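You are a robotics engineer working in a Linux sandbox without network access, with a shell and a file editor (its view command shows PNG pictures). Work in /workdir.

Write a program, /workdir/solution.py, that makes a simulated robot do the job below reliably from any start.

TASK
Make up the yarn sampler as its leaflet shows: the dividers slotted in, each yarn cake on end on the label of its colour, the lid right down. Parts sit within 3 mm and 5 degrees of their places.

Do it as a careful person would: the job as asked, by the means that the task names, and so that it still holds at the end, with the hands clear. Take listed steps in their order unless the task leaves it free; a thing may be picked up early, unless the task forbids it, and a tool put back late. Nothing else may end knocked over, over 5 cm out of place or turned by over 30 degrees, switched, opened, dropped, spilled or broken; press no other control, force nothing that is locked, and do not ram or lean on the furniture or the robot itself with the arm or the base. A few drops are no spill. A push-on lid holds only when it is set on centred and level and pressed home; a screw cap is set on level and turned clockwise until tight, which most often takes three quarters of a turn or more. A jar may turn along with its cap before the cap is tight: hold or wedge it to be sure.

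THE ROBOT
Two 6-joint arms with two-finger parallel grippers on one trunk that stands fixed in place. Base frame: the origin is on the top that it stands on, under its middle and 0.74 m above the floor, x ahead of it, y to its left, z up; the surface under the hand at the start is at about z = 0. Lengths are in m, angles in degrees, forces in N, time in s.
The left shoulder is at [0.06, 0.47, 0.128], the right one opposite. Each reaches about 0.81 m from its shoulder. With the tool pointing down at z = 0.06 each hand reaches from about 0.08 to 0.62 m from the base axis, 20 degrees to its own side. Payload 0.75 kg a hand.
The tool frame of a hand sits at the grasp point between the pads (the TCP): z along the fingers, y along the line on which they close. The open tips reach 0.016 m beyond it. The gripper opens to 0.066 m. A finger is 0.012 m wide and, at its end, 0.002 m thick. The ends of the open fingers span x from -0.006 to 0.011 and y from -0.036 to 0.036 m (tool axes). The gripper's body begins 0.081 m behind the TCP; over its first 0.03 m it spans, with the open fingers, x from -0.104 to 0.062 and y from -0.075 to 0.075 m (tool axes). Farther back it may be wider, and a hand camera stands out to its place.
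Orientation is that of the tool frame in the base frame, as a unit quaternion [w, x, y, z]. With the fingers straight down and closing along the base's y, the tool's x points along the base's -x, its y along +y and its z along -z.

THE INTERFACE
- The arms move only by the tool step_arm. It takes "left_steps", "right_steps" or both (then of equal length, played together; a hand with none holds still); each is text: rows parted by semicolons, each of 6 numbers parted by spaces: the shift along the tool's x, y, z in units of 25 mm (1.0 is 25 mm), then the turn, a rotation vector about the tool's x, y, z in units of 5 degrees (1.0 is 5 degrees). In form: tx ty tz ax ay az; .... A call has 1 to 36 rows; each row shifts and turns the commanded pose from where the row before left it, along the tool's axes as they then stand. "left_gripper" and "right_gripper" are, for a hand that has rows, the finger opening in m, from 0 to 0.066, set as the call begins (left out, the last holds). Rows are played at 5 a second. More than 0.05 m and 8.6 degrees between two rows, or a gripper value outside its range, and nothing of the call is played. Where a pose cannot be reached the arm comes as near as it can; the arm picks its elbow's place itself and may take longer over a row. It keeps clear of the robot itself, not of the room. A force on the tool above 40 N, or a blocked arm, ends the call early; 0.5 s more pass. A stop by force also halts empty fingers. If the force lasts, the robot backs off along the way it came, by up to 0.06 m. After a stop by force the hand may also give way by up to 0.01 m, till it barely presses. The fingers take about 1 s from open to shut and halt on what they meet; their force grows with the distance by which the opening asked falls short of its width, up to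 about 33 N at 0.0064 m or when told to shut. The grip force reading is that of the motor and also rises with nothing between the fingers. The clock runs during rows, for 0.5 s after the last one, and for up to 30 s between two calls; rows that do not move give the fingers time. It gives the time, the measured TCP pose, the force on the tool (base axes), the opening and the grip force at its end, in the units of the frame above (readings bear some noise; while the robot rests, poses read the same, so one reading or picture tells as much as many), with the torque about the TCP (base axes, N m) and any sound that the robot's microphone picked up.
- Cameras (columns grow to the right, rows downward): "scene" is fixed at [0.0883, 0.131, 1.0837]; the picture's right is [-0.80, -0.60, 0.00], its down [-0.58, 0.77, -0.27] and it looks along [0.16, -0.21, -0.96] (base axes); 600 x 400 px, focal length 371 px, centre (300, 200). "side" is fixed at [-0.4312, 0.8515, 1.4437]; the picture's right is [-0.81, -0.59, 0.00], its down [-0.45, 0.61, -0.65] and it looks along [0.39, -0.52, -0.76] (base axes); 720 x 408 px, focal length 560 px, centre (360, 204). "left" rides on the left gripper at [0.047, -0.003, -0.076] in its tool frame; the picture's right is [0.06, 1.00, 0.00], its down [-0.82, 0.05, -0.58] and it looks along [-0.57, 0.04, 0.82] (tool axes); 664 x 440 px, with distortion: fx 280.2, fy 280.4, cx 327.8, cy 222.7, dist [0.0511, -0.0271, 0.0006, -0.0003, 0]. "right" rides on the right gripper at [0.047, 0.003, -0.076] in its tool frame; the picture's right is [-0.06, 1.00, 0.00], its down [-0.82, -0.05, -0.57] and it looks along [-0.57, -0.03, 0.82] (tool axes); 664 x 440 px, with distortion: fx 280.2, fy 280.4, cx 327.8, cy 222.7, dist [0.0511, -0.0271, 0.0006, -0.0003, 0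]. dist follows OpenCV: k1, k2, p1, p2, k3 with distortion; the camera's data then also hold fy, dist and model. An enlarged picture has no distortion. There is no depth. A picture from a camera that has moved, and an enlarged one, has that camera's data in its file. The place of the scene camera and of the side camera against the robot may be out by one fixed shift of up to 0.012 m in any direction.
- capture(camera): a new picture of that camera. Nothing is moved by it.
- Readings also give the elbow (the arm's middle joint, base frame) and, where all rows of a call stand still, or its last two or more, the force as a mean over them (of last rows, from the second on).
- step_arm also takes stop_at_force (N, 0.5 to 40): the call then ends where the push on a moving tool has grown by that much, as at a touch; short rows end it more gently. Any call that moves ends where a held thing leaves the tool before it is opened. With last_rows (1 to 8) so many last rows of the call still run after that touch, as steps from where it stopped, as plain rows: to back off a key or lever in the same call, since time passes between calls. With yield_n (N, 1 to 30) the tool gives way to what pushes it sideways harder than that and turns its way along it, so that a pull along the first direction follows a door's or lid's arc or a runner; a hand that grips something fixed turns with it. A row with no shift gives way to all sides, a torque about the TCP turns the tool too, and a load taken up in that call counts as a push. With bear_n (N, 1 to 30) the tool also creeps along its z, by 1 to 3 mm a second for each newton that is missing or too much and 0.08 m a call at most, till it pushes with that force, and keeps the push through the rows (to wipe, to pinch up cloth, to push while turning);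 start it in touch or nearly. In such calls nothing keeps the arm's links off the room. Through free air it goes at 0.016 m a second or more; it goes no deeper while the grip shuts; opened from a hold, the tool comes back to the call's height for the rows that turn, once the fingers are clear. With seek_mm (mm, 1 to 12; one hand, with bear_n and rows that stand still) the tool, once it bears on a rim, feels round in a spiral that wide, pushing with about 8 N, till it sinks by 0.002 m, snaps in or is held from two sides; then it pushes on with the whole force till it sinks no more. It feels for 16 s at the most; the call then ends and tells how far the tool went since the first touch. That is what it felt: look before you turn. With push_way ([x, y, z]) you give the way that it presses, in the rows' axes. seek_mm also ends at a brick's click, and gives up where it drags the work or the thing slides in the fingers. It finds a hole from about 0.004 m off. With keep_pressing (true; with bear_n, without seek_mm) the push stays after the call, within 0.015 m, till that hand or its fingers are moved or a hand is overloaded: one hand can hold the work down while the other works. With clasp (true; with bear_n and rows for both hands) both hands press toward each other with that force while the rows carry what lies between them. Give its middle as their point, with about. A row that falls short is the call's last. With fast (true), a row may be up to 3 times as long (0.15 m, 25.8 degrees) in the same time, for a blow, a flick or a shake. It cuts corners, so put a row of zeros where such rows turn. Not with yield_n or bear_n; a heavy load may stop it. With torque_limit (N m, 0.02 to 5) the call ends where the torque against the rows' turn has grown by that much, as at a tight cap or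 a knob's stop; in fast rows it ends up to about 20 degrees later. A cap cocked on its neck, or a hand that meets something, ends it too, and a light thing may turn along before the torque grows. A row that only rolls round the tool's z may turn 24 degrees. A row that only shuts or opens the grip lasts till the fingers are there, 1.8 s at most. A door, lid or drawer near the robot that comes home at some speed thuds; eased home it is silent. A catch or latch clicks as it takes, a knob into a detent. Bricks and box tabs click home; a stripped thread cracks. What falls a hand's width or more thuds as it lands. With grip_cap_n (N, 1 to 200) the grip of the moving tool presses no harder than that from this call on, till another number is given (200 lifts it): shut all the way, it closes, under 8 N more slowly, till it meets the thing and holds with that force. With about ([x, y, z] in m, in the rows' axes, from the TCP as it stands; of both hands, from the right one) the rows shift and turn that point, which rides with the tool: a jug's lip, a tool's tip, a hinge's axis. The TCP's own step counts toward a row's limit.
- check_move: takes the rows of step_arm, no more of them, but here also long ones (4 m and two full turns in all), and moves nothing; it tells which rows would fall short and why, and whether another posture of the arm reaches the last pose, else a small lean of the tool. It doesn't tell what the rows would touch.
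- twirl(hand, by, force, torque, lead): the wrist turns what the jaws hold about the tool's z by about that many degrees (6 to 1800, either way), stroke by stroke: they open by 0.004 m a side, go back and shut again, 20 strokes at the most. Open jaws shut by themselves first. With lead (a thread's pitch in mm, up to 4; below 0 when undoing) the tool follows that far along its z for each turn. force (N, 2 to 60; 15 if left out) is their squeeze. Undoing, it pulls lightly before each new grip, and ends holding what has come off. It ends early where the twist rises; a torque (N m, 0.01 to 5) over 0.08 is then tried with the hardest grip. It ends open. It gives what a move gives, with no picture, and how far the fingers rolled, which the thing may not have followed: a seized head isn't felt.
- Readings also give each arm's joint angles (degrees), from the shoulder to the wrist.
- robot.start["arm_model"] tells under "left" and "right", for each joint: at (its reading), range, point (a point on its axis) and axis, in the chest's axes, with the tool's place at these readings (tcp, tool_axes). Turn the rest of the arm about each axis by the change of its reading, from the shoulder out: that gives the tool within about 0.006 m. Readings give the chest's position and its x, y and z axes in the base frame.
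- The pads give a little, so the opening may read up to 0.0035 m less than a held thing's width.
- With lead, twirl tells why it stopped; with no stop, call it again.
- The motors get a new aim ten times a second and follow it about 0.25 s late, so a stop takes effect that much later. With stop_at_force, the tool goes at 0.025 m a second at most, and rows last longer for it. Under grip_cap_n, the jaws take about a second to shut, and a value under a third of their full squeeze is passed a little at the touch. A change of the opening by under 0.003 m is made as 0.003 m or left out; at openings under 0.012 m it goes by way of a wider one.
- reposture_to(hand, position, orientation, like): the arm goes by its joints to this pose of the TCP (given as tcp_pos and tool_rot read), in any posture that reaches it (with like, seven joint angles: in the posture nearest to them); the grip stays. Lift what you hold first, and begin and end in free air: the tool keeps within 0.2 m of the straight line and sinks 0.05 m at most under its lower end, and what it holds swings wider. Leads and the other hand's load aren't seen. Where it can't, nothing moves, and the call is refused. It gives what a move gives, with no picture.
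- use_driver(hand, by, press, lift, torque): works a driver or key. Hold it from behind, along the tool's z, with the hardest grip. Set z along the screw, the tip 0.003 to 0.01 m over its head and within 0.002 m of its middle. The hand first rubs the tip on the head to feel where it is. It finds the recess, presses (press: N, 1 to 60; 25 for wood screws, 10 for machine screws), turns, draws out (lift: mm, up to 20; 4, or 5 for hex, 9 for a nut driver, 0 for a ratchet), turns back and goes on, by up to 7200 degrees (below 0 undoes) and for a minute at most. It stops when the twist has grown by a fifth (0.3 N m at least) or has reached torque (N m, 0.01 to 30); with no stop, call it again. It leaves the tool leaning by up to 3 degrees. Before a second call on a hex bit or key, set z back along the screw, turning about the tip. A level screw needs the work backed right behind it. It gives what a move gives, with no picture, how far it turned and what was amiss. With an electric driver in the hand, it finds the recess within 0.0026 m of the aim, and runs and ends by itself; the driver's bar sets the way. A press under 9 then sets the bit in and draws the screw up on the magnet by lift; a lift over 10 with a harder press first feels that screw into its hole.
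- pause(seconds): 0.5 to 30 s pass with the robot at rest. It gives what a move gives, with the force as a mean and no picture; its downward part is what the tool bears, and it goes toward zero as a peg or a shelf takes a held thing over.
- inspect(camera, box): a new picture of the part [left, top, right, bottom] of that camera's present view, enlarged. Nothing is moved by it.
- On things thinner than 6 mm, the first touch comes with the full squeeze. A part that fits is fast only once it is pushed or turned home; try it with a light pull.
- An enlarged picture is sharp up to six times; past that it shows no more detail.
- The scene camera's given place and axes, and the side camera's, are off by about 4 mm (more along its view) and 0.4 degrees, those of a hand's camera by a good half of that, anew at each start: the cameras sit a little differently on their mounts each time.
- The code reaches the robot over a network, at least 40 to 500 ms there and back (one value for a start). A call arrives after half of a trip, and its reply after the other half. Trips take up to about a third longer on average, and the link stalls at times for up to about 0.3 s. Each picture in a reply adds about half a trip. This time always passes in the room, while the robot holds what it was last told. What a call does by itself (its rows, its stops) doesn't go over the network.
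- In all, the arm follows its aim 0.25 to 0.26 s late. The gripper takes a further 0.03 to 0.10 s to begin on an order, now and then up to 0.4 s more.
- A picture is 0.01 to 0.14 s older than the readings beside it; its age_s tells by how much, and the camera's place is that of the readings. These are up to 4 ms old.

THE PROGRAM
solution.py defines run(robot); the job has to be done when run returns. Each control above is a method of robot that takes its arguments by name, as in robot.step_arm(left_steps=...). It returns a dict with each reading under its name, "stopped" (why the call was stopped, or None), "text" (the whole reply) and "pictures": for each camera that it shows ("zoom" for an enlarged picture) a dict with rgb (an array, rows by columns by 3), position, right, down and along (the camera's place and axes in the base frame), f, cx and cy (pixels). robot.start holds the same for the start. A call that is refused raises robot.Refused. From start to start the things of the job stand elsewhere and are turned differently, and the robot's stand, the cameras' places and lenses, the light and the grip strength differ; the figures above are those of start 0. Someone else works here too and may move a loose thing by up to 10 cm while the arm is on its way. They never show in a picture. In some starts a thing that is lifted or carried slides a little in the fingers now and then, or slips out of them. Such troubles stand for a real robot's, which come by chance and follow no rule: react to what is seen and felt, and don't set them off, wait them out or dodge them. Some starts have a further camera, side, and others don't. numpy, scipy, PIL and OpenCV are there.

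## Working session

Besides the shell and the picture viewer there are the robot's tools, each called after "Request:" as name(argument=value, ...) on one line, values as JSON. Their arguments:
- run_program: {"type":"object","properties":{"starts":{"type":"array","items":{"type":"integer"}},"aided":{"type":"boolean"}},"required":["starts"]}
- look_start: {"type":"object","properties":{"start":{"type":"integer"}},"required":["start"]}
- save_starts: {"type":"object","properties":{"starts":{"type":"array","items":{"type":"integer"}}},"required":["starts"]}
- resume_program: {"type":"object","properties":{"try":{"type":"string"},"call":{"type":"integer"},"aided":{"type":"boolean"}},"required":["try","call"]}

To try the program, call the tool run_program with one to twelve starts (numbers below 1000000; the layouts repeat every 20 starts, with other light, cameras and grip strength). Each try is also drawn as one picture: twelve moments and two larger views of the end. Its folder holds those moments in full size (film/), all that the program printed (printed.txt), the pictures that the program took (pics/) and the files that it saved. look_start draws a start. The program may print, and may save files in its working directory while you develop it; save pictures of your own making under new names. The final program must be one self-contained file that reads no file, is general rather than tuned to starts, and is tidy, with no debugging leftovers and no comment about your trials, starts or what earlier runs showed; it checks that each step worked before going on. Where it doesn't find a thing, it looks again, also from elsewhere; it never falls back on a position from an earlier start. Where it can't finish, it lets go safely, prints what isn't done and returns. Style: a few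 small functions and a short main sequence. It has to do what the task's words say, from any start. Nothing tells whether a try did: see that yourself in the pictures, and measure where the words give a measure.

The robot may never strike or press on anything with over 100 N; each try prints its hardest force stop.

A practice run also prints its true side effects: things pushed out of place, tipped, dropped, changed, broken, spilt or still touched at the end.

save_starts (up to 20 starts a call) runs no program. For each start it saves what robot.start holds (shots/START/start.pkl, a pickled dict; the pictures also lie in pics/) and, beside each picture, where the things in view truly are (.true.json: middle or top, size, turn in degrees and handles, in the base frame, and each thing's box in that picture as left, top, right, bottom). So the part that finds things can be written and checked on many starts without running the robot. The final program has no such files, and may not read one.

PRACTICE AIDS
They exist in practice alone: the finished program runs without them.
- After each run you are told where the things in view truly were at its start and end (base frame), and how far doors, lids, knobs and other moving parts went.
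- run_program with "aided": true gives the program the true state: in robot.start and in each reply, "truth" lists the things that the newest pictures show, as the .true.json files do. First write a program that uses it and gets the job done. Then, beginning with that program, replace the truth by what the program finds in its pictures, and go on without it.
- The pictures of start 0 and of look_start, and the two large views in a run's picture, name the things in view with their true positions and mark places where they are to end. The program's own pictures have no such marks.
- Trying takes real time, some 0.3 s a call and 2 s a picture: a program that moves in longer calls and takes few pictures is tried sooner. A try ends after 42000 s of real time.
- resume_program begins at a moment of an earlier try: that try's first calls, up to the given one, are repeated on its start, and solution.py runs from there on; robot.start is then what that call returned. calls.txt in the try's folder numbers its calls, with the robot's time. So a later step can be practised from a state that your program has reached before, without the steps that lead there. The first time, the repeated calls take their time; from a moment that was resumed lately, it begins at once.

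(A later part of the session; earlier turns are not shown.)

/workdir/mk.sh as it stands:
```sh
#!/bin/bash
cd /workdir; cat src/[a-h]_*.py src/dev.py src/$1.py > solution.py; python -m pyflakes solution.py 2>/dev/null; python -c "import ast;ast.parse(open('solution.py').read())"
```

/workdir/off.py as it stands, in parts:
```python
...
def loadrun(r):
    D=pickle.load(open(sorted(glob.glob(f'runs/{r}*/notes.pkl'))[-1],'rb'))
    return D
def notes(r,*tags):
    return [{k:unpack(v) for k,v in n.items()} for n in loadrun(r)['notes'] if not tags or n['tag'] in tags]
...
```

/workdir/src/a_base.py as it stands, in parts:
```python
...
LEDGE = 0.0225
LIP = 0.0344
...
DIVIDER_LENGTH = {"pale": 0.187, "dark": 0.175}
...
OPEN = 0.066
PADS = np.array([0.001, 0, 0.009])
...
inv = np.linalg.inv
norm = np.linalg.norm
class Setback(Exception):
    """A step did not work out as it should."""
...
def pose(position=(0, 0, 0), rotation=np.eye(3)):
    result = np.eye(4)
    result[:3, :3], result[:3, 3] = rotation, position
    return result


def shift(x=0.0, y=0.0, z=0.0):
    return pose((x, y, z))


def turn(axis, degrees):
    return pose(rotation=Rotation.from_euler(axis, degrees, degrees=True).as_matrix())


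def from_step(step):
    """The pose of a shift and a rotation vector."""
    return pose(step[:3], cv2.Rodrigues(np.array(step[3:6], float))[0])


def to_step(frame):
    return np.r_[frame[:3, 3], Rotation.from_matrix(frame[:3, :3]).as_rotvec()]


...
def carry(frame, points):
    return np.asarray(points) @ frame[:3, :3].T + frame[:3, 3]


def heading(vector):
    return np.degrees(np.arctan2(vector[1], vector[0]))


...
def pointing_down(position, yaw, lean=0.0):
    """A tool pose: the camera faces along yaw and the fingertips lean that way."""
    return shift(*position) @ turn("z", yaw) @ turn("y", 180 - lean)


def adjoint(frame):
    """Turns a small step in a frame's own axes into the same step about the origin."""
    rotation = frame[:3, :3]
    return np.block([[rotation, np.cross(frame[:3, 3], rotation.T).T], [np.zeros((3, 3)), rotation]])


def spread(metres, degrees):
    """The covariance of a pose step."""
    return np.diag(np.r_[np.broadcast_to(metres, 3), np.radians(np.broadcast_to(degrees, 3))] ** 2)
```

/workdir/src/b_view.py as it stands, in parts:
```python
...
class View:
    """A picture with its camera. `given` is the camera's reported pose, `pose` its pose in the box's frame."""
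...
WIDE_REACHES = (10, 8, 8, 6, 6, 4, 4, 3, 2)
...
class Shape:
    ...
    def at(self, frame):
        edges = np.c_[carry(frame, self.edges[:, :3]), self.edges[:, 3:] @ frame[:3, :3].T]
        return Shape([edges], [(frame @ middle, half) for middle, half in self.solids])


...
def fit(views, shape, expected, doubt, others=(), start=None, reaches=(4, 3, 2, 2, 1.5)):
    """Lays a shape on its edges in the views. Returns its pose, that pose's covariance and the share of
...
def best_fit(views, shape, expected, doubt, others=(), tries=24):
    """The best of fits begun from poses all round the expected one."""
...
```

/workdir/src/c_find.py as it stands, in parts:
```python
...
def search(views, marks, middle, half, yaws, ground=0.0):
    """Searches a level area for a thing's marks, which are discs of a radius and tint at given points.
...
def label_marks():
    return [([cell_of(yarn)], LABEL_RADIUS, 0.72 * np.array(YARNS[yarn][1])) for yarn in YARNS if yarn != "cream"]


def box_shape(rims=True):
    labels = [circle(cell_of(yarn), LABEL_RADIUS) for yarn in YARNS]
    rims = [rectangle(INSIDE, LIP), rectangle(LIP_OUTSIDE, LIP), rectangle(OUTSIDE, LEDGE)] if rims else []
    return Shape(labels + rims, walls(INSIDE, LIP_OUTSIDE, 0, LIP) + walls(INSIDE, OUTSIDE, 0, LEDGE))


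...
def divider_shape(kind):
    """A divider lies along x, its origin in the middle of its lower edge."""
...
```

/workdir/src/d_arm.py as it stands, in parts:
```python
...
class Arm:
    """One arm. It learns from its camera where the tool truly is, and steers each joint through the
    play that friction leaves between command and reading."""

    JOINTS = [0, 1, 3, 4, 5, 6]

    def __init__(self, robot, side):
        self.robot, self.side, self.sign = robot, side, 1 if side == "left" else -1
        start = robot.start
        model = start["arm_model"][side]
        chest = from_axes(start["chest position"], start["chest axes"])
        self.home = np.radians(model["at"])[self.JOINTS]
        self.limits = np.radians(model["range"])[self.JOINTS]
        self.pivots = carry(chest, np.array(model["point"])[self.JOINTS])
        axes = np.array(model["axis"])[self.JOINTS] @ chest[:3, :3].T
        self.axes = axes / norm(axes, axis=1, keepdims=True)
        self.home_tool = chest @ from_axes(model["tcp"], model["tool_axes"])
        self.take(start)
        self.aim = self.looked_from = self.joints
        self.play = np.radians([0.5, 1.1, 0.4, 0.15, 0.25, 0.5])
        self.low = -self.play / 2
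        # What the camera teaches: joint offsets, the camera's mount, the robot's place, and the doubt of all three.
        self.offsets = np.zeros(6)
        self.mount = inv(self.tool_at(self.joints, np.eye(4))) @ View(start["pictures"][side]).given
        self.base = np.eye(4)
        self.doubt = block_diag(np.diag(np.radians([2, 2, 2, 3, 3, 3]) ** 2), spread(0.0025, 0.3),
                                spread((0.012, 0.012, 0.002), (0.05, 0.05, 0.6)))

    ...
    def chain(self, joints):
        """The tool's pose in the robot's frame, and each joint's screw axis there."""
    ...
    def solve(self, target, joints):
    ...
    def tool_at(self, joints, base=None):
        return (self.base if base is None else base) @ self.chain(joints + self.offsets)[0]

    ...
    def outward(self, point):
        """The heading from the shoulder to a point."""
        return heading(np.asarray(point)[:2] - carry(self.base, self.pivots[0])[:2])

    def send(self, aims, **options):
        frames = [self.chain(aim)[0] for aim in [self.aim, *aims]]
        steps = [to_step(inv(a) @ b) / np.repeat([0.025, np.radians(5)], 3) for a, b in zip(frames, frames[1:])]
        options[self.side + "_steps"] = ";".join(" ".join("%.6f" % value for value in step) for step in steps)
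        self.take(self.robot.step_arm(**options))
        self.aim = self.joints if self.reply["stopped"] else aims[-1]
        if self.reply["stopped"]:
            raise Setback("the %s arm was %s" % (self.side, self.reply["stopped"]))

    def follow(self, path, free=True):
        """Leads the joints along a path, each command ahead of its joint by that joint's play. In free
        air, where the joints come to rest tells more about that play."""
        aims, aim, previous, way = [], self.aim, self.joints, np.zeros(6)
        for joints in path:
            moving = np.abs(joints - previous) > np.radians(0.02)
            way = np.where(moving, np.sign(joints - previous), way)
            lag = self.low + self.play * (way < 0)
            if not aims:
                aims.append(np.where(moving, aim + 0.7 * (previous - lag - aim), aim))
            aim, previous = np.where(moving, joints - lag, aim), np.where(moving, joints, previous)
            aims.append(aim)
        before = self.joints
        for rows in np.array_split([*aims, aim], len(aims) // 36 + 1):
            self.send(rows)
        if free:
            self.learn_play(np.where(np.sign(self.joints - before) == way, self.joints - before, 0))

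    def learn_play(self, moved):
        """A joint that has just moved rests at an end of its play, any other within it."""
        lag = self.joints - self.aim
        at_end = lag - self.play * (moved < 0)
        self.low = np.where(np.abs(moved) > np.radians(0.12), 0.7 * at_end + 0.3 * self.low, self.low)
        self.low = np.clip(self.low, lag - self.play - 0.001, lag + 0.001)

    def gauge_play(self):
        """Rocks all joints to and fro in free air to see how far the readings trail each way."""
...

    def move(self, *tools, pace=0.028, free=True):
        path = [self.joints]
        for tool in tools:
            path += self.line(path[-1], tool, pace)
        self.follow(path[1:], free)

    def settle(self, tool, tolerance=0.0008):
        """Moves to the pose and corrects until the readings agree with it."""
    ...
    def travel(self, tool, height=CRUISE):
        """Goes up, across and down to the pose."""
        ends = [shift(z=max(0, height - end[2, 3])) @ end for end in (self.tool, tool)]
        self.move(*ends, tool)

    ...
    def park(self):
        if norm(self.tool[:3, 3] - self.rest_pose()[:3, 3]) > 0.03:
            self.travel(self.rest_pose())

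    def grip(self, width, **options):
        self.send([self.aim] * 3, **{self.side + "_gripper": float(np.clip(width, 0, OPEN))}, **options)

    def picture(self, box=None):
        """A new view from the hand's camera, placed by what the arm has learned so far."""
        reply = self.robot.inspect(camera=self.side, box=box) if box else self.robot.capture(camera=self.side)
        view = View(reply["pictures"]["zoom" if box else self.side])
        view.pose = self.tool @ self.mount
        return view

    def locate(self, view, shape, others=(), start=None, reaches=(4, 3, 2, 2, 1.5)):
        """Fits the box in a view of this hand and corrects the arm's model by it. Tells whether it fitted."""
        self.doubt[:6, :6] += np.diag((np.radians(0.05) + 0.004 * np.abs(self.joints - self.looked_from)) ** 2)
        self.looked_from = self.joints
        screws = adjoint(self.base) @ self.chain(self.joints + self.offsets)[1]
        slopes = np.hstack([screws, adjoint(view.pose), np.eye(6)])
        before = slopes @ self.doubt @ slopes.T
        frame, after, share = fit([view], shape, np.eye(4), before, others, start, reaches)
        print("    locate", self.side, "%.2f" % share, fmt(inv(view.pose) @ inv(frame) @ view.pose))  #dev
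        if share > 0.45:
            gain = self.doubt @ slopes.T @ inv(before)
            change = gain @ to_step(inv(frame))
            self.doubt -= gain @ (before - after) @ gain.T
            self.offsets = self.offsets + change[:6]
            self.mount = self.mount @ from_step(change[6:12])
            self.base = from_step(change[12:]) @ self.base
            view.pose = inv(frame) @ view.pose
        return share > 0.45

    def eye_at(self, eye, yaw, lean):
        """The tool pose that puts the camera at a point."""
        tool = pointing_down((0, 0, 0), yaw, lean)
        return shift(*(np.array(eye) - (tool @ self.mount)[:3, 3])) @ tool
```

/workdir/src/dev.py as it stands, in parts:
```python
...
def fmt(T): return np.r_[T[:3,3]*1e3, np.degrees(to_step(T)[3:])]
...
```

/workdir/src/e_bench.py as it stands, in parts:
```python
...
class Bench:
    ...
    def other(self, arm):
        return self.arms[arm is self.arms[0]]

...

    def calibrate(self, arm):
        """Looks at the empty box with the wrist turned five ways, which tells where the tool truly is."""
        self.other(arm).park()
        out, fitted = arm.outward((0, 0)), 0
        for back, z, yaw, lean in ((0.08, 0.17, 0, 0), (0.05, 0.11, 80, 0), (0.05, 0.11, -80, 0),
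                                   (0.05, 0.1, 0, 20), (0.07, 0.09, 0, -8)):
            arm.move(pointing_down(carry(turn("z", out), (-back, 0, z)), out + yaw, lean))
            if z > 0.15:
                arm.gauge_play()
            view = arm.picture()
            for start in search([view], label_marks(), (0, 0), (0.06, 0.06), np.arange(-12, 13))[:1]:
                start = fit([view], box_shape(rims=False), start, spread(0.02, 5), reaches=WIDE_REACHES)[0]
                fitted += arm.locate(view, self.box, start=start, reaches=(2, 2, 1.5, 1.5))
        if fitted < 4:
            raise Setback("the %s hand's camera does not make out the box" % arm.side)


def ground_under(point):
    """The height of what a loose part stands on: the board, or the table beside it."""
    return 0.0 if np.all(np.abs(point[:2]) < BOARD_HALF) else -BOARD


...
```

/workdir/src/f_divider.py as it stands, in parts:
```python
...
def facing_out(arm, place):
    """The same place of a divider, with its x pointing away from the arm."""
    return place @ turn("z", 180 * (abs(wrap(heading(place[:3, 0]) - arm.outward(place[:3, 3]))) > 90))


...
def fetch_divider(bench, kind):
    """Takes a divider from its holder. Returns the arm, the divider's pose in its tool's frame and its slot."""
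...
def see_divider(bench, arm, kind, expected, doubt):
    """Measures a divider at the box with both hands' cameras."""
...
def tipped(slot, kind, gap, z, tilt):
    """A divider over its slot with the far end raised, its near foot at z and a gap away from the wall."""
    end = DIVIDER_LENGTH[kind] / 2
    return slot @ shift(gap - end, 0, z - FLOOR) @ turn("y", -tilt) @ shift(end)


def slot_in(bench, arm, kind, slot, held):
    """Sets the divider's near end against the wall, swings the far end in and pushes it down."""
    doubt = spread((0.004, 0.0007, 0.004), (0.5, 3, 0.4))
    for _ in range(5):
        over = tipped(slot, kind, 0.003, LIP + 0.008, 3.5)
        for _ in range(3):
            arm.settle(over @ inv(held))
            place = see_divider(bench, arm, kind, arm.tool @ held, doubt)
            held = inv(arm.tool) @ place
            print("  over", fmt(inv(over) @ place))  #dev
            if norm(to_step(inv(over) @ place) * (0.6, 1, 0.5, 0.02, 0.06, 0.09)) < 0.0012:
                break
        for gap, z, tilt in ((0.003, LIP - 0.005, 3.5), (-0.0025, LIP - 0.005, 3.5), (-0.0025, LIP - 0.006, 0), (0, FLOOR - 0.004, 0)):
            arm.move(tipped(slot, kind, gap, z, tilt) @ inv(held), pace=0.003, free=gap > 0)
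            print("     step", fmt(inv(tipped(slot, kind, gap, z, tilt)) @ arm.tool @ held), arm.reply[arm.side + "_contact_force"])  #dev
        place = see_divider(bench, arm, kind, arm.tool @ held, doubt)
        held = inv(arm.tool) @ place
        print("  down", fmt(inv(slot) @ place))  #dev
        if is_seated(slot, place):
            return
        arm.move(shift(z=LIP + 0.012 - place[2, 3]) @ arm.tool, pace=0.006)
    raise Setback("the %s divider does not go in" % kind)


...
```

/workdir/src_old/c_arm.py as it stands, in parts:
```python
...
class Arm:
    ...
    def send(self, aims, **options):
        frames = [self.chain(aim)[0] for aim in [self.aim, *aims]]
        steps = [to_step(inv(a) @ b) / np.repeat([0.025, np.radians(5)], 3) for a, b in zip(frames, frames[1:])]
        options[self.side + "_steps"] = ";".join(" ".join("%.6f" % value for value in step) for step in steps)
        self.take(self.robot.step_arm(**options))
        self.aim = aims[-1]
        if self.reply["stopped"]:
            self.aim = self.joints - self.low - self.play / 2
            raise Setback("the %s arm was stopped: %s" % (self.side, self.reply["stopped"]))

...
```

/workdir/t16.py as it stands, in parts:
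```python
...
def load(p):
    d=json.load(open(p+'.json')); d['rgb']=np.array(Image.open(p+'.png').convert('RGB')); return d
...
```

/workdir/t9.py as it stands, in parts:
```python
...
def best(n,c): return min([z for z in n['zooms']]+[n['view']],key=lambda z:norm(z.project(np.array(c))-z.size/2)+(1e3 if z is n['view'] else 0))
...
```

Request:
run_program(starts=[19,4])

```text
start 19: the program ran to its end; ended at 437 s after 138 calls; force stops 0; side effects: none; picture: runs/013_start19/film.png
truly, at the start (base frame, m): pale divider middle [0.198, 0.068, 0.027], turned -90.0 degrees; dark divider middle [0.475, 0.068, 0.027], turned -90.0 degrees; pale divider middle [0.198, -0.156, 0.027], turned -90.0 degrees; dark divider middle [0.475, -0.156, 0.027], turned -90.0 degrees; sample cake middle [0.333, -0.383, 0.033], turned -90.0 degrees; sample cake middle [0.415, -0.219, 0.033], turned -50.0 degrees; sample cake middle [0.251, -0.301, 0.033], turned -10.0 degrees; sample cake middle [0.415, -0.383, 0.033], turned 30.0 degrees; sample cake middle [0.251, -0.219, 0.033], turned 70.0 degrees; sample cake middle [0.333, -0.219, 0.033], turned 110.0 degrees; sample cake middle [0.415, -0.301, 0.033], turned 150.0 degrees; sample cake middle [0.251, -0.383, 0.033], turned -170.0 degrees; sample cake middle [0.333, -0.301, 0.033], turned -130.0 degrees; sampler lid middle [0.335, 0.221, 0.041], turned -90.0 degrees; yellow baby jumper middle [0.622, 0.741, 0.029], its own corners (two of the hem, then the upper outer ends) [[0.58, 0.812, 0.006], [0.688, 0.631, 0.009], [0.673, 0.771, 0.008], [0.665, 0.769, 0.005]], the middle of its top edge [0.659, 0.798, 0.019], 21% lying open; finishing basket middle [0.625, 0.725, 0.04], turned -90.0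 degrees
truly, at the end (base frame, m): pale divider middle [0.198, 0.068, 0.027], turned -90.0 degrees; dark divider middle [0.475, 0.068, 0.027], turned -90.0 degrees; pale divider middle [0.198, -0.156, 0.027], turned -90.0 degrees; dark divider middle [0.475, -0.156, 0.027], turned -90.0 degrees; sample cake middle [0.333, -0.383, 0.033], turned -90.0 degrees; sample cake middle [0.415, -0.219, 0.033], turned -50.0 degrees; sample cake middle [0.251, -0.301, 0.033], turned -10.0 degrees; sample cake middle [0.415, -0.383, 0.033], turned 30.0 degrees; sample cake middle [0.251, -0.219, 0.033], turned 70.0 degrees; sample cake middle [0.333, -0.219, 0.033], turned 110.0 degrees; sample cake middle [0.415, -0.301, 0.033], turned 150.0 degrees; sample cake middle [0.251, -0.383, 0.033], turned -170.0 degrees; sample cake middle [0.333, -0.301, 0.033], turned -130.0 degrees; sampler lid middle [0.335, 0.221, 0.041], turned -90.0 degrees; yellow baby jumper middle [0.622, 0.741, 0.029], its own corners (two of the hem, then the upper outer ends) [[0.58, 0.812, 0.006], [0.688, 0.631, 0.009], [0.673, 0.771, 0.008], [0.665, 0.769, 0.005]], the middle of its top edge [0.659, 0.798, 0.019], 21% lying open; finishing basket middle [0.625, 0.725, 0.04], turned -90.0 degrees
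    locate left 0.97 [18.28 -9.18 -4.85  1.92 -2.36  2.16]
    locate left 0.90 [ 0.31  0.26  0.88 -0.06  0.18  0.09]
    locate left 0.89 [-0.23  0.63  0.54  0.22 -0.05  0.01]
    locate left 0.89 [ 0.35  0.75  0.43 -0.09 -0.02 -0.09]
    locate left 0.97 [ 0.09 -0.22 -0.08  0.09 -0.03  0.08]
    locate right 0.92 [ 9.82 11.77 12.   -0.54 -1.36 -2.16]
    locate right 0.92 [ 2.76 -0.09  0.35  0.05 -0.1   0.06]
    locate right 0.94 [ 0.18  0.92  0.35  0.14 -0.03 -0.07]
    locate right 0.93 [-0.14 -0.44 -0.05 -0.03 -0.22 -0.13]
    locate right 0.96 [ 0.05  0.24 -0.3   0.04 -0.04  0.01]

start 4: the program ran to its end; ended at 391 s after 139 calls; force stops 0; side effects: none; picture: runs/013_start4/film.png
truly, at the start (base frame, m): pale divider middle [0.198, 0.068, 0.027], turned -90.0 degrees; dark divider middle [0.475, 0.068, 0.027], turned -90.0 degrees; pale divider middle [0.198, -0.156, 0.027], turned -90.0 degrees; dark divider middle [0.475, -0.156, 0.027], turned -90.0 degrees; sample cake middle [0.333, -0.383, 0.033], turned -90.0 degrees; sample cake middle [0.415, -0.219, 0.033], turned -50.0 degrees; sample cake middle [0.251, -0.301, 0.033], turned -10.0 degrees; sample cake middle [0.415, -0.383, 0.033], turned 30.0 degrees; sample cake middle [0.251, -0.219, 0.033], turned 70.0 degrees; sample cake middle [0.333, -0.219, 0.033], turned 110.0 degrees; sample cake middle [0.415, -0.301, 0.033], turned 150.0 degrees; sample cake middle [0.251, -0.383, 0.033], turned -170.0 degrees; sample cake middle [0.334, -0.317, 0.033], turned 177.0 degrees; sampler lid middle [0.335, 0.221, 0.041], turned -90.0 degrees; finishing basket middle [0.625, 0.725, 0.04], turned -90.0 degrees; yellow baby jumper middle [0.622, 0.741, 0.029], its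 own corners (two of the hem, then the upper outer ends) [[0.581, 0.812, 0.006], [0.688, 0.63, 0.009], [0.673, 0.77, 0.008], [0.665, 0.769, 0.005]], the middle of its top edge [0.659, 0.798, 0.019], 21% lying open
truly, at the end (base frame, m): pale divider middle [0.198, 0.068, 0.027], turned -90.0 degrees; dark divider middle [0.475, 0.068, 0.027], turned -90.0 degrees; pale divider middle [0.198, -0.156, 0.027], turned -90.0 degrees; dark divider middle [0.475, -0.156, 0.027], turned -90.0 degrees; sample cake middle [0.333, -0.383, 0.033], turned -90.0 degrees; sample cake middle [0.415, -0.219, 0.033], turned -50.0 degrees; sample cake middle [0.251, -0.301, 0.033], turned -10.0 degrees; sample cake middle [0.415, -0.383, 0.033], turned 30.0 degrees; sample cake middle [0.251, -0.219, 0.033], turned 70.0 degrees; sample cake middle [0.333, -0.219, 0.033], turned 110.0 degrees; sample cake middle [0.415, -0.301, 0.033], turned 150.0 degrees; sample cake middle [0.251, -0.383, 0.033], turned -170.0 degrees; sample cake middle [0.334, -0.317, 0.033], turned 177.0 degrees; sampler lid middle [0.335, 0.221, 0.041], turned -90.0 degrees; yellow baby jumper middle [0.622, 0.741, 0.029], its own corners (two of the hem, then the upper outer ends) [[0.581, 0.812, 0.006], [0.688, 0.63, 0.009], [0.673, 0.77, 0.008], [0.665, 0.769, 0.005]], the middle of its top edge [0.659, 0.798, 0.019], 21% lying open; finishing basket middle [0.625, 0.725, 0.04], turned -90.0 degrees
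    locate left 0.96 [-18.95  10.17   3.58  -3.56  -0.23  -2.42]
    locate left 0.89 [3.16 2.11 3.09 0.09 0.35 0.27]
    locate left 0.87 [-0.52  1.38  1.06 -0.    0.03  0.06]
    locate left 0.87 [ 0.21 -2.11 -2.35 -0.1   0.13  0.23]
    locate left 0.96 [ 0.06 -0.14  0.69  0.07 -0.01 -0.08]
    locate right 0.98 [ -0.86 -12.18  -9.83  -0.27   0.75   0.98]
    locate right 0.92 [-0.91 -1.97 -1.44  0.03 -0.04 -0.04]
    locate right 0.94 [ 0.29 -0.07 -0.04  0.13 -0.09 -0.06]
    locate right 0.91 [-0.12  0.   -0.29 -0.07  0.04 -0.05]
    locate right 0.96 [ 0.03 -0.01 -0.05  0.05 -0.01  0.06]
```

```bash
cd /workdir && cat > t17.py <<'E'
exec(open('off.py').read())
out={}
for r in ('013_start19','013_start4'):
    for n in notes(r,'cal'):
        v=n['view']; best=None
        for start in search([v], label_marks(), (0, 0), (0.06, 0.06), np.arange(-12, 13))[:1]+[np.eye(4)]:
            st = fit([v], box_shape(rims=False), start, spread(0.02, 5), reaches=WIDE_REACHES)[0]
            res=best_fit([v],box_shape(),st,spread(0.003,0.7),tries=8)
            res=fit([v],box_shape(),res[0],spread(0.05,10),reaches=(2,1.5,1.5,1.5))
            if best is None or res[2]>best[2]: best=res
        fr,cov,sh=best
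        print(r,n['side'],np.degrees(n['joints']).round(0),fmt(fr),'%.2f'%sh)
        out.setdefault((r,n['side']),[]).append(dict(joints=n['joints'],aim=n['aim'],cam=inv(fr)@v.pose,given=v.given,cov=cov,share=sh,reply=n['reply']))
pickle.dump(out,open('cal13.pkl','wb'))
E
python t17.py | cut -c10- | awk 'NR<=54'
```

```text
19 left [60. 28. 57. -2. 92. -2.] [  3.72 -22.29   5.75  -1.41  -1.57   3.11] 0.96
19 left [63. 37. 54. -1. 87. 85.] [-0.5  -1.26  0.7  -0.22 -0.02 -0.03] 0.90
19 left [ 63.  38.  53.  -1.  87. -75.] [ 0.38 -0.2   0.31 -0.23  0.21  0.04] 0.89
19 left [63. 23. 82. -2. 53.  6.] [-0.73  0.75 -0.56  0.16 -0.07 -0.01] 0.88
19 left [63. 40. 53. -0. 93.  5.] [ 0.32 -0.42  0.17 -0.11 -0.06  0.12] 0.97
19 left [ 44.  -7. 119.  26.  46. -54.] [-0.18  0.97  0.4  -0.2  -0.05 -0.07] 0.81
19 left [ 53.  -5. 111.  19.  51. -40.] [ 0.7   0.93  0.4  -0.01  0.07  0.1 ] 0.89
19 left [ 54.  27.  70.   8.  75. -51.] [ 0.26  0.63 -0.12  0.06  0.17 -0.07] 0.91
19 left [ 39.  23.  71.  26.  82. -84.] [ 0.35  1.35 -0.65  0.16  0.02 -0.06] 0.91
19 left [ 46.  36.  59.  18.  77. -68.] [ 0.26  1.22 -0.67  0.13 -0.   -0.09] 0.86
19 left [ 40.  -1. 116.  37.  44. -68.] [-0.5   1.87  0.51 -0.19  0.12 -0.29] 0.85
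19 left [ 76.  -3.  99. -10.  63.  29.] [ 0.08  0.29  1.71 -0.06  0.19  0.03] 0.88
19 left [ 53.  32.  58.   7.  86. -65.] [ 0.36  0.75 -0.58  0.1   0.12 -0.  ] 0.95
19 left [ 45.  17.  74.  16.  73. -48.] [ 0.25  1.23 -0.29  0.09 -0.01 -0.06] 0.95
19 left [63. 39. 55. -2. 81. 27.] [-0.19 -0.03  0.04 -0.04 -0.05 -0.01] 0.96
19 left [ 36.   7.  91.  26.  65. -61.] [ 0.4   1.57 -0.27  0.06  0.02 -0.04] 0.88
19 left [ 63. -11. 126.   7.  31. -10.] [-0.52  2.18  1.39 -0.05  0.16 -0.1 ] 0.83
19 left [66. 30. 57. -4. 84. 26.] [ 0.05  0.13 -0.14  0.04  0.08  0.01] 0.95
19 left [ 59.  -2. 101.  -2.  55.   6.] [-0.02  0.72  0.39  0.17  0.21 -0.11] 0.91
19 left [ 45.   4. 102.  24.  57. -59.] [ 0.08  1.3   0.23 -0.05  0.09 -0.12] 0.90
19 left [ 45.  15.  91.  26.  58. -64.] [ 0.12  1.09 -0.59  0.09  0.11 -0.12] 0.87
19 left [ 58.  35.  51.  -0.  92. -22.] [ 0.23  0.13 -0.14  0.05  0.03 -0.02] 0.94
19 left [66. 15. 85. -2. 57.  8.] [ 0.1   0.28  0.14  0.01  0.12 -0.  ] 0.92
19 left [ 69.  25.  73. -10.  73.  55.] [-0.2  -0.23  0.06 -0.02  0.11  0.02] 0.89
19 left [ 44.  11.  84.  13.  69. -42.] [ 0.13  1.21 -0.56  0.14  0.06 -0.1 ] 0.88
19 left [ 55.  25.  76.  12.  66. -48.] [ 0.15  0.53 -0.27  0.04  0.12 -0.08] 0.89
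19 left [ 74.   6.  89. -15.  68.  48.] [-0.06 -0.01  0.54 -0.06  0.18  0.02] 0.86
19 right [56. 16. 76. -2. 85. -2.] [-10.22 -15.71   1.97   1.     2.29  -0.84] 0.92
19 right [ 56.  20.  82.   2.  78. -81.] [ 1.7   1.82  0.38 -0.01  0.09  0.12] 0.92
19 right [56. 21. 81.  3. 79. 79.] [-0.43  0.17 -0.09  0.03 -0.21 -0.03] 0.94
19 right [ 56.  10. 102.   3.  48.  -2.] [-0.71  0.76  0.3   0.09  0.19  0.1 ] 0.92
19 right [56. 23. 82.  2. 83. -1.] [-0.05  0.08 -0.35  0.11 -0.01  0.04] 0.96
19 right [ 54.  36.  43.   9. 110.  38.] [ 0.53 -0.96  0.33 -0.11 -0.07 -0.19] 0.89
19 right [  57.   34.   51.   -2.   94. -108.] [ 0.68 -1.12  0.04 -0.03  0.06 -0.17] 0.91
19 right [ 45.  11.  92.  17.  70. -65.] [ 0.35 -1.13 -0.35 -0.13  0.01  0.02] 0.95
19 right [58.  7. 94. -0. 64. 11.] [ 0.37 -0.46  0.45 -0.1   0.04 -0.04] 0.95
19 right [ 48.  36.  46.   5.  99. -87.] [ 0.67 -1.64 -0.47 -0.06  0.01 -0.16] 0.94
19 right [ 39.  14.  78.  13.  84. -65.] [ 0.54 -2.17 -0.68 -0.18  0.02 -0.06] 0.90
19 right [56. 30. 68.  7. 86. 47.] [ 0.15 -0.32  0.22  0.03  0.   -0.05] 0.96
19 right [ 41.  12.  81.  10.  84. -64.] [ 0.8  -1.73 -0.22 -0.19  0.06 -0.14] 0.91
19 right [ 44. -22. 133.  33.  42. -52.] [-0.99 -0.92  0.91 -0.27  0.08  0.13] 0.92
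19 right [ 38.  -8. 112.  15.  58. -33.] [-0.4  -1.39  0.82 -0.19  0.02  0.01] 0.90
19 right [ 58. -20. 123.   8.  49. -11.] [-0.4  -0.56  1.4  -0.24  0.09 -0.01] 0.89
19 right [ 66.  -7. 119. -14.  48.  39.] [-0.72  0.86  1.13 -0.11  0.07 -0.  ] 0.85
19 right [ 75.  19.  84. -22.  74.  87.] [-0.19  0.96  1.16  0.02  0.09 -0.24] 0.88
19 right [ 31. -19. 114.  19.  73. -54.] [-0.13 -2.25  0.41 -0.21  0.04 -0.1 ] 0.90
19 right [  15.    5.  110.   50.   67. -102.] [-1.23 -2.82 -1.43 -0.16  0.06  0.22] 0.84
19 right [ 69. -18. 128. -21.  44.  45.] [-0.65  0.86  2.3  -0.1   0.08 -0.11] 0.86
19 right [ 45.  -9. 122.   9.  40. -14.] [-0.48 -0.7   0.33 -0.18  0.05  0.03] 0.91
19 right [ 74.   8.  96. -14.  65.  55.] [-0.1   0.86  1.19  0.09  0.12 -0.1 ] 0.88
19 right [65. 24. 65. -5. 92. 90.] [ 0.39 -0.12  0.47 -0.15  0.02 -0.19] 0.98
19 right [ 25.  13.  89.  36.  76. -92.] [-0.08 -2.88 -1.25 -0.21  0.    0.06] 0.90
19 right [ 34. -25. 131.  37.  53. -64.] [ 0.02 -1.91  1.08 -0.23  0.01  0.03] 0.92
19 right [ 24.  -1. 101.  25.  71. -69.] [-0.56 -2.68 -0.89 -0.23  0.16  0.1 ] 0.78
```

```bash
cd /workdir && cat > t18.py <<'E'
exec(open('off.py').read())
D=loadrun('012')
last=None
for i,(name,kw,rep) in enumerate(D['log']):
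    if 55<i<100:
        print(i+1,name,'R' if 'right_steps' in kw else '',rep.get('right_joint angles'),rep.get('right_tcp_pos'), rep.get('right_contact_force'))
E
python t18.py | head -34
```

```text
57 step_arm  [77.5, -15.9, 0.0, 131.3, -42.0, 40.8, 71.9] [0.2191, -0.1561, 0.1514] [-2.2, -0.3, 1.0]
58 step_arm  [77.5, -15.9, 0.0, 131.3, -42.0, 40.8, 71.9] [0.2189, -0.1558, 0.1511] [1.2, -1.8, 0.9]
59 step_arm  [77.5, -15.9, 0.0, 131.3, -42.0, 40.8, 71.9] [0.2188, -0.1559, 0.151] [-0.8, 0.1, 0.7]
60 step_arm  [77.5, -15.9, 0.0, 131.4, -42.0, 40.8, 71.9] [0.2188, -0.1559, 0.1509] [-1.1, 0.7, 1.1]
61 step_arm  [77.5, -15.9, 0.0, 131.4, -42.0, 40.8, 71.9] [0.2188, -0.156, 0.1508] [-0.9, -0.7, 0.5]
62 step_arm  [77.5, -15.8, 0.0, 131.4, -42.0, 40.8, 71.9] [0.2188, -0.156, 0.1507] [-0.9, -0.2, 0.7]
63 capture  None None None
64 capture  None None None
65 inspect  None None None
66 step_arm  [77.5, -15.8, 0.0, 131.4, -42.0, 40.8, 71.9] [0.2189, -0.1563, 0.1507] [-0.2, -0.5, 0.6]
67 step_arm  [77.5, -15.8, 0.0, 131.4, -42.0, 40.8, 71.9] [0.2189, -0.1564, 0.1506] [0.0, -0.7, 0.7]
68 capture  None None None
69 capture  None None None
70 inspect  None None None
71 step_arm  [77.5, -15.8, 0.0, 131.4, -41.9, 40.8, 71.8] [0.2189, -0.1564, 0.1504] [-0.2, -0.4, -0.2]
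72 step_arm  [77.5, -15.8, 0.0, 131.4, -41.9, 40.8, 71.8] [0.2189, -0.1564, 0.1503] [-0.7, 0.0, -0.5]
73 step_arm  [77.5, -15.8, 0.0, 131.4, -41.9, 40.8, 71.8] [0.2189, -0.1564, 0.1503] [-0.2, 0.1, 1.1]
74 step_arm  [77.5, -15.8, 0.0, 131.4, -41.9, 40.8, 71.8] [0.2186, -0.1563, 0.1502] [0.1, -0.6, -0.1]
75 capture  None None None
76 capture  None None None
77 inspect  None None None
78 step_arm  [77.5, -15.8, 0.0, 131.4, -41.9, 40.8, 71.8] [0.2186, -0.1564, 0.1501] [-0.6, -0.6, 0.5]
79 step_arm  [77.5, -15.8, 0.0, 131.4, -41.9, 40.8, 71.8] [0.2186, -0.1564, 0.1501] [-1.1, -0.5, -0.1]
80 step_arm  [77.5, -15.8, 0.0, 131.4, -41.9, 40.8, 71.8] [0.2186, -0.1564, 0.1501] [0.4, -0.4, -0.5]
81 step_arm  [77.5, -15.8, 0.0, 131.4, -41.9, 40.8, 71.8] [0.2186, -0.1564, 0.15] [-0.6, -0.6, -0.2]
82 step_arm  [77.5, -15.8, 0.0, 131.4, -41.9, 40.8, 71.8] [0.2186, -0.1564, 0.15] [-0.6, -0.3, -0.3]
83 step_arm  [77.5, -15.8, 0.0, 131.4, -41.9, 40.8, 71.8] [0.2186, -0.1564, 0.15] [-0.4, -0.6, -1.1]
84 step_arm  [77.5, -15.8, 0.0, 131.4, -41.9, 40.8, 71.8] [0.2186, -0.1564, 0.15] [-0.5, 0.1, -0.2]
85 step_arm  [77.5, -15.8, 0.0, 131.4, -41.9, 40.8, 71.8] [0.2186, -0.1564, 0.15] [-1.1, -0.1, 0.3]
86 step_arm  [77.5, -15.8, 0.0, 131.4, -41.9, 40.8, 71.8] [0.2186, -0.1564, 0.1499] [-0.3, -1.1, 1.6]
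87 step_arm  [77.5, -15.8, 0.0, 131.4, -41.9, 40.8, 71.8] [0.2186, -0.1564, 0.1499] [0.0, -1.1, -0.2]
88 step_arm  [77.5, -15.8, 0.0, 131.4, -41.9, 40.8, 71.8] [0.2186, -0.1564, 0.1499] [0.1, 0.0, 0.2]
89 step_arm  [77.5, -15.7, 0.0, 131.4, -41.9, 40.8, 71.8] [0.2186, -0.1564, 0.1499] [0.3, -0.3, -0.1]
90 capture  None None None
```

```bash
cd /workdir && cat > t19.py <<'E'
exec(open('off.py').read())
from scipy.optimize import least_squares
C=pickle.load(open('cal13.pkl','rb'))
def mkarm(r,side):
    D=loadrun(r)
    class R: pass
    rb=R(); rb.start=dict(D['start'])
    import json
    d=json.load(open(glob.glob(f'runs/{r}*/pics/000_{side}.json')[0])); d['rgb']=np.zeros((4,4,3),np.uint8)
    rb.start['pictures']={side:d}; return Arm(rb,side)
def grav(a,q):
    tool,scr=a.chain(q); fr=np.eye(4); piv=[]
    for pivot,axis,angle in zip(a.pivots,a.axes,q-a.home):
        piv.append(carry(fr,pivot)); R=cv2.Rodrigues(axis*angle)[0]; fr=fr@pose(pivot-R@pivot,R)
    masses=[(1,0.8,piv[1]*0.3+piv[2]*0.7),(2,0.9,(piv[2]+piv[4])/2),(5,1.0,carry(tool,(0.01,0,-0.11)))]
    tau=np.zeros(6)
    for last,m,p in masses:
        F=np.array([0,0,-9.81*m]); tau[:last+1]+=(scr.T@np.r_[F,np.cross(p,F)])[:last+1]
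    return tau
if __name__=='__main__':
 for (r,side),S in C.items():
    a=mkarm(r,side); m0=a.mount.copy(); B0=inv(shift(0.335,-0.044,0.011))
    for s in S: s['q']=a.solve(s['given']@inv(m0),s['joints']); s['g']=grav(a,s['q']); s['lag']=s['q']-s['aim']
    for model in ('plain','sag','sag+lag','sag+lag+scale'):
        def pred(p,s):
            q=s['q']+p[:6]
            if 'sag' in model: q=q+p[18:24]*s['g']
            if 'lag' in model: q=q+p[24:30]*s['lag']
            if 'scale' in model: q=q+p[30:36]*(s['q']-a.home)
            return from_step(p[12:18])@B0@a.chain(q)[0]@m0@from_step(p[6:12])
        sd=np.r_[np.radians([2,2,2,3,3,3]),[0.0025]*3,np.radians([0.3]*3),0.012,0.012,0.002,np.radians([0.05,0.05,0.6]),[0.01]*6,[0.5]*6,[0.01]*6]
        def err(p,s): return to_step(pred(p,s)@inv(s['cam']))
        def res(p): return np.r_[np.concatenate([np.linalg.solve(np.linalg.cholesky(s['cov']+spread(0.0002,0.05)),err(p,s)) for s in S]),p/sd]
        p=least_squares(res,np.zeros(36),x_scale=sd).x
        E=np.array([err(p,s) for s in S])
        print(r,side,model,'rms',np.sqrt((E**2).mean(0))*np.r_[[1e3]*3,[57.3]*3],'off',np.degrees(p[:6]),'sag',np.degrees(p[18:24])*10,'lag',p[24:30],'sc',p[30:]*100,'base',p[12:15]*1e3)
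E
python t19.py
```

```text
013_start19 left plain rms [0.11 0.39 0.34 0.09 0.1  0.03] off [-0.32  0.04  0.29  0.87  1.74 -3.31] sag [0. 0. 0. 0. 0. 0.] lag [0. 0. 0. 0. 0. 0.] sc [0. 0. 0. 0. 0. 0.] base [5.65 0.32 0.64]
013_start19 left sag rms [0.14 0.39 0.27 0.09 0.1  0.04] off [-0.33  0.28  0.48  0.87  1.77 -3.32] sag [-0.   -0.13 -0.83 -0.11  1.15  0.21] lag [0. 0. 0. 0. 0. 0.] sc [0. 0. 0. 0. 0. 0.] base [5.26 0.81 0.86]
013_start19 left sag+lag rms [0.14 0.38 0.27 0.09 0.1  0.04] off [-0.33  0.29  0.5   0.86  1.78 -3.32] sag [ 0.   -0.13 -0.93  0.47  1.52  0.13] lag [ 0.01 -0.    0.01 -0.04  0.03  0.02] sc [0. 0. 0. 0. 0. 0.] base [5.21 0.85 0.89]
013_start19 left sag+lag+scale rms [0.12 0.32 0.22 0.08 0.1  0.04] off [-0.37  0.79  0.4   0.85  1.75 -3.32] sag [ 0.   -1.29 -0.26  0.71  3.11  0.02] lag [ 0.01 -0.    0.   -0.04  0.01  0.01] sc [ 0.08  1.23 -0.19 -0.12  0.02 -0.01] base [5.61 0.06 0.94]
013_start19 right plain rms [0.15 0.16 0.2  0.08 0.09 0.03] off [ 0.53  0.22  0.18 -2.03 -0.84 -0.18] sag [0. 0. 0. 0. 0. 0.] lag [0. 0. 0. 0. 0. 0.] sc [0. 0. 0. 0. 0. 0.] base [-1.91  1.91  0.97]
013_start19 right sag rms [0.15 0.18 0.2  0.06 0.07 0.03] off [ 0.54  0.08  0.27 -2.04 -0.81 -0.17] sag [-0.    0.06 -0.1  -1.62 -1.62  0.08] lag [0. 0. 0. 0. 0. 0.] sc [0. 0. 0. 0. 0. 0.] base [-1.67  2.11 -0.46]
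013_start19 right sag+lag rms [0.14 0.18 0.2  0.06 0.07 0.03] off [ 0.54  0.05  0.17 -2.04 -0.81 -0.17] sag [ 0.    0.11  0.14 -1.69 -1.29  0.02] lag [ 0.   -0.02 -0.    0.01 -0.04  0.02] sc [0. 0. 0. 0. 0. 0.] base [-1.68  2.2  -0.48]
013_start19 right sag+lag+scale rms [0.13 0.17 0.19 0.06 0.07 0.03] off [ 0.52  0.09  0.26 -2.04 -0.79 -0.16] sag [-0.   -0.1   0.08 -1.35 -0.78  0.03] lag [ 0.01 -0.02 -0.01  0.01 -0.04  0.01] sc [0.07 0.3  0.   0.03 0.05 0.01] base [-1.44  2.46 -0.51]
013_start4 left plain rms [0.29 0.51 0.62 0.13 0.13 0.05] off [-0.35 -0.52  0.28  1.41 -3.26  1.19] sag [0. 0. 0. 0. 0. 0.] lag [0. 0. 0. 0. 0. 0.] sc [0. 0. 0. 0. 0. 0.] base [-7.59  0.55 -0.32]
013_start4 left sag rms [0.26 0.47 0.53 0.11 0.11 0.05] off [-0.37  0.    0.42  1.42 -3.12  1.18] sag [-0.   -0.3  -1.09  0.94 -0.45 -1.31] lag [0. 0. 0. 0. 0. 0.] sc [0. 0. 0. 0. 0. 0.] base [-8.12  1.08 -0.08]
013_start4 left sag+lag rms [0.26 0.44 0.52 0.11 0.12 0.05] off [-0.38 -0.1   0.34  1.42 -3.16  1.16] sag [-0.   -0.25 -0.67  2.   -1.45 -1.36] lag [-0.04  0.01 -0.03 -0.15 -0.02 -0.04] sc [0. 0. 0. 0. 0. 0.] base [-8.08  0.89  0.06]
013_start4 left sag+lag+scale rms [0.25 0.33 0.45 0.11 0.12 0.06] off [-0.56  0.07  0.72  1.41 -3.16  1.18] sag [ 0.   -1.35 -0.68  1.8  -0.13  0.1 ] lag [-0.03  0.   -0.05 -0.13 -0.03 -0.09] sc [ 0.35  1.12 -0.42 -0.24 -0.22 -0.07] base [-6.9  -0.6  -0.79]
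013_start4 right plain rms [0.21 0.32 0.37 0.08 0.08 0.04] off [-0.39 -0.34  0.53  1.21 -0.55 -0.08] sag [0. 0. 0. 0. 0. 0.] lag [0. 0. 0. 0. 0. 0.] sc [0. 0. 0. 0. 0. 0.] base [ 0.89 -0.63  1.25]
013_start4 right sag rms [0.21 0.33 0.37 0.07 0.07 0.03] off [-0.38 -0.4   0.47  1.2  -0.54 -0.07] sag [ 0.    0.01  0.13 -2.4  -1.09  0.06] lag [0. 0. 0. 0. 0. 0.] sc [0. 0. 0. 0. 0. 0.] base [ 0.76 -0.69 -0.02]
013_start4 right sag+lag rms [0.22 0.33 0.37 0.07 0.07 0.03] off [-0.38 -0.39  0.45  1.2  -0.54 -0.07] sag [ 0.   -0.02  0.15 -2.12 -0.94  0.07] lag [ 0.01  0.01  0.01 -0.02  0.   -0.  ] sc [0. 0. 0. 0. 0. 0.] base [ 0.77 -0.74  0.01]
013_start4 right sag+lag+scale rms [0.21 0.31 0.33 0.07 0.07 0.03] off [-0.4  -0.14  0.35  1.2  -0.57 -0.08] sag [-0.   -0.71  0.55 -2.36 -1.51  0.01] lag [ 0.01  0.01  0.02 -0.03  0.01 -0.  ] sc [ 0.04  0.79 -0.09 -0.06 -0.09  0.01] base [ 0.95 -0.38 -0.1 ]
```

```bash
cd /workdir && python - <<'E'
p='src/d_arm.py'; s=open(p).read()
s=s.replace('''    JOINTS = [0, 1, 3, 4, 5, 6]
''','''    JOINTS = [0, 1, 3, 4, 5, 6]
    STIFFNESS = np.array([43, 265, 227, 78, 37, 10])  # N m per radian
''')
s=s.replace('''        self.low = -self.play / 2
''','''        self.low, self.load = -self.play / 2, np.zeros(6)
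''')
s=s.replace('''        self.mount = inv(self.tool_at(self.joints, np.eye(4))) @ View(start["pictures"][side]).given
''','''        self.mount = self.given_mount = inv(self.chain(self.joints)[0]) @ View(start["pictures"][side]).given
''')
s=s.replace('''        self.aim = self.joints if self.reply["stopped"] else aims[-1]
        if self.reply["stopped"]:
''','''        self.aim = aims[-1]
        if self.reply["stopped"]:
            self.aim, self.load = self.joints, np.zeros(6)
''')
old=s[s.index("    def follow"):s.index("    def learn_play")]
new='''    def follow(self, path, force=None):
        """Leads the joints along a path, each command ahead of its joint by that joint's play. A force is
        what the tool is to push with meanwhile; with none, it is in free air and learns about the play."""
        aims, aim, previous, way = [], self.aim - self.load, self.joints, np.zeros(6)
        for joints in path:
            moving = np.abs(joints - previous) > np.radians(0.02)
            way = np.where(moving, np.sign(joints - previous), way)
            lag = self.low + self.play * (way < 0)
            if not aims:
                aims.append(np.where(moving, aim + 0.7 * (previous - lag - aim), aim))
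            aim, previous = np.where(moving, joints - lag, aim), np.where(moving, joints, previous)
            aims.append(aim)
        before, loads = self.joints, np.linspace(self.load, self.load_for(force), len(aims) + 1)
        self.load = loads[-1]
        for rows in np.array_split([*(aims + loads[1:]), aim + self.load], len(aims) // 36 + 1):
            self.send(rows)
        if force is None:
            self.learn_play(np.where(np.sign(self.joints - before) == way, self.joints - before, 0))

    def load_for(self, force):
        """How far the commands must lie beyond the joints for the pads to push with a force."""
        force = np.zeros(3) if force is None else np.array(force)
        screws = adjoint(self.base) @ self.chain(self.joints + self.offsets)[1]
        return np.r_[force, np.cross(carry(self.tool, PADS), force)] @ screws / self.STIFFNESS

'''
s=s.replace(old,new)
s=s.replace('''    def move(self, *tools, pace=0.028, free=True):''','''    def move(self, *tools, pace=0.028, force=None):''').replace("self.follow(path[1:], free)","self.follow(path[1:], force)")
s=s.replace('''        view.pose = self.tool @ self.mount
''','''        if not box:
            self.joints = self.solve(view.given @ inv(self.given_mount), self.joints)
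        view.pose = self.tool @ self.mount
''')
old=s[s.index("    def locate"):s.index("    def eye_at")]
new='''    def locate(self, view, shape, others=(), start=None):
        """Fits the box in a view of this hand and corrects the arm's model by it. Tells whether it fitted."""
        drift = np.radians(0.05) + 0.003 * np.abs(self.joints - self.looked_from)
        self.doubt += np.diag(np.r_[drift, np.zeros(6), 0.0003, 0.0003, 0, 0, 0, 0.0005] ** 2)
        self.looked_from = self.joints
        screws = adjoint(self.base) @ self.chain(self.joints + self.offsets)[1]
        slopes = np.hstack([screws, adjoint(view.pose), np.eye(6)])
        before = slopes @ self.doubt @ slopes.T
        frame, after, share = fit([view], shape, np.eye(4), before, others, start)
        if share < 0.7:
            start = best_fit([view], shape, frame, spread(0.004, 0.5), others)[0]
            print("    first share %.2f" % share)  #dev
            frame, after, share = fit([view], shape, np.eye(4), before, others, start)
        print("    locate", self.side, "%.2f" % share, fmt(inv(frame)))  #dev
        if share > 0.55:
            gain = self.doubt @ slopes.T @ inv(before)
            change = gain @ to_step(inv(frame))
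            self.doubt -= gain @ (before - after) @ gain.T
            self.offsets = self.offsets + change[:6]
            self.mount = self.mount @ from_step(change[6:12])
            self.base = from_step(change[12:]) @ self.base
            view.pose = inv(frame) @ view.pose
        return share > 0.55

'''
s=s.replace(old,new)
old=s[s.index("    def eye_at"):]
new='''    def peering(self, eye, point=(0, 0, LEDGE)):
        """The tool pose that has the camera at the eye, and the point in its view above the fingers."""
        ray = np.subtract(point, eye)
        tool = pointing_down((0, 0, 0), heading(ray), np.degrees(np.arctan2(norm(ray[:2]), -ray[2])) - 18)
        return shift(*(np.array(eye) - (tool @ self.mount)[:3, 3])) @ tool


'''
s=s.replace(old,new)
open(p,'w').write(s)

p='src/e_bench.py'; s=open(p).read()
old=s[s.index("    def calibrate"):s.index("def ground_under")]
new='''    def calibrate(self, arm):
        """Looks at the empty box in six postures, which tells where the tool truly is."""
        self.other(arm).park()
        out, fitted = arm.outward((0, 0)), 0
        above = [pointing_down(carry(turn("z", out), (-back, 0, z)), out + yaw)
                 for back, z, yaw in ((0.08, 0.17, 0), (0.05, 0.11, 80), (0.05, 0.11, -80), (0.05, 0.09, 0))]
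        aside = [arm.peering((x, arm.sign * y, 0.22)) for x, y in ((-0.17, 0.14), (0.06, 0.24))]
        for tool in above + aside:
            arm.move(tool)
            if tool is above[0]:
                arm.gauge_play()
            view = arm.picture()
            for start in search([view], label_marks(), (0, 0), (0.06, 0.06), np.arange(-12, 13))[:1]:
                start = fit([view], box_shape(rims=False), start, spread(0.02, 5), reaches=WIDE_REACHES)[0]
                fitted += arm.locate(view, self.box, start=start)
        if fitted < 4:
            raise Setback("the %s hand's camera does not make out the box" % arm.side)


'''
s=s.replace(old,new); open(p,'w').write(s)

p='src/f_divider.py'; s=open(p).read()
old=s[s.index("def slot_in"):]
new='''def start_in(bench, arm, kind, slot, held):
    """Sets the divider's near end against the wall and swings the far end in. Returns how it is then held."""
    doubt, to_wall = spread((0.004, 0.0007, 0.004), (0.5, 3, 0.4)), -4 * slot[:3, 0]
    over, started = tipped(slot, kind, 0.003, LIP + 0.007, 4), tipped(slot, kind, 0, LIP - 0.007, 0)
    for _ in range(5):
        for _ in range(3):
            arm.settle(over @ inv(held))
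            place = see_divider(bench, arm, kind, arm.tool @ held, doubt)
            held = inv(arm.tool) @ place
            print("  over", fmt(inv(over) @ place))  #dev
            if norm(to_step(inv(over) @ place) * (0.6, 1, 0.5, 0.02, 0.06, 0.09)) < 0.0012:
                break
        for gap, tilt, force in ((0.003, 4, None), (-0.0005, 4, to_wall), (-0.0005, 0, to_wall)):
            arm.move(tipped(slot, kind, gap, LIP - 0.007, tilt) @ inv(held), pace=0.003, force=force)
            print("     step", fmt(inv(tipped(slot, kind, gap, LIP - 0.007, tilt)) @ arm.tool @ held), arm.reply[arm.side + "_contact_force"])  #dev
        place = see_divider(bench, arm, kind, arm.tool @ held, doubt)
        held = inv(arm.tool) @ place
        feet = carry(inv(started) @ place, [(side * DIVIDER_LENGTH[kind] / 2, 0, 0) for side in (1, -1)])
        print("  started", fmt(inv(started) @ place), feet[:, 1:].ravel() * 1e3)  #dev
        if np.all(np.abs(feet[:, 1]) < 0.002) and np.all(feet[:, 2] < 0.005):
            return held
        arm.move(shift(*0.001 * slot[:3, 0]) @ arm.tool, over @ inv(held), pace=0.004)
    raise Setback("the %s divider does not go in" % kind)


def press_home(bench, arm, kind, slot, held):
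    doubt = spread((0.001, 0.0007, 0.004), (0.5, 1.5, 0.4))
    arm.move(shift(z=0.012) @ slot @ inv(held), pace=0.003, force=(0, 0, -1))
    for force in (6, 14, 22, 28):
        arm.move(slot @ inv(held), pace=0.003, force=(0, 0, -force))
        print("     press", force, fmt(inv(slot) @ arm.tool @ held), arm.reply[arm.side + "_contact_force"])  #dev
        place = see_divider(bench, arm, kind, arm.tool @ held, doubt)
        held = inv(arm.tool) @ place
        print("  down", fmt(inv(slot) @ place))  #dev
        if is_seated(slot, place):
            break
    arm.move(arm.tool, force=(0, 0, 0))


def is_seated(slot, place):
    return np.all(np.abs(to_step(inv(slot) @ place)) < (0.002, 0.002, 0.001, 0.07, 0.012, 0.02))


def put_divider(bench, kind):
    arm, held, chosen = fetch_divider(bench, kind)
    slot, helper = facing_out(arm, chosen), bench.other(arm)
    over = tipped(slot, kind, 0.003, LIP + 0.022, 4) @ inv(held)
    raised = shift(z=over[2, 3] - arm.tool[2, 3]) @ arm.tool
    arm.move(raised, shift(*(over - raised)[:2, 3] / 2) @ raised, over)
    x, y = (-0.19, 0.15) if kind == "pale" else (-0.08, 0.22)
    helper.travel(helper.peering((x, helper.sign * y, 0.18)))
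    press_home(bench, arm, kind, slot, start_in(bench, arm, kind, slot, held))
    arm.grip(0.014)
    arm.move(shift(z=0.04) @ arm.tool, pace=0.008)
    arm.grip(OPEN)
    place = see_divider(bench, arm, kind, slot, spread(0.001, 0.5))
    print("  released", fmt(inv(slot) @ place))  #dev
    if not is_seated(slot, place):
        raise Setback("the %s divider is not right down" % kind)
    bench.box += divider_shape(kind).at(slot)
    bench.free[kind] = [other for other in bench.free[kind] if other is not chosen]


'''
s=s.replace(old,new); open(p,'w').write(s)
E
./mk.sh x6
```

```text
(no output)
```

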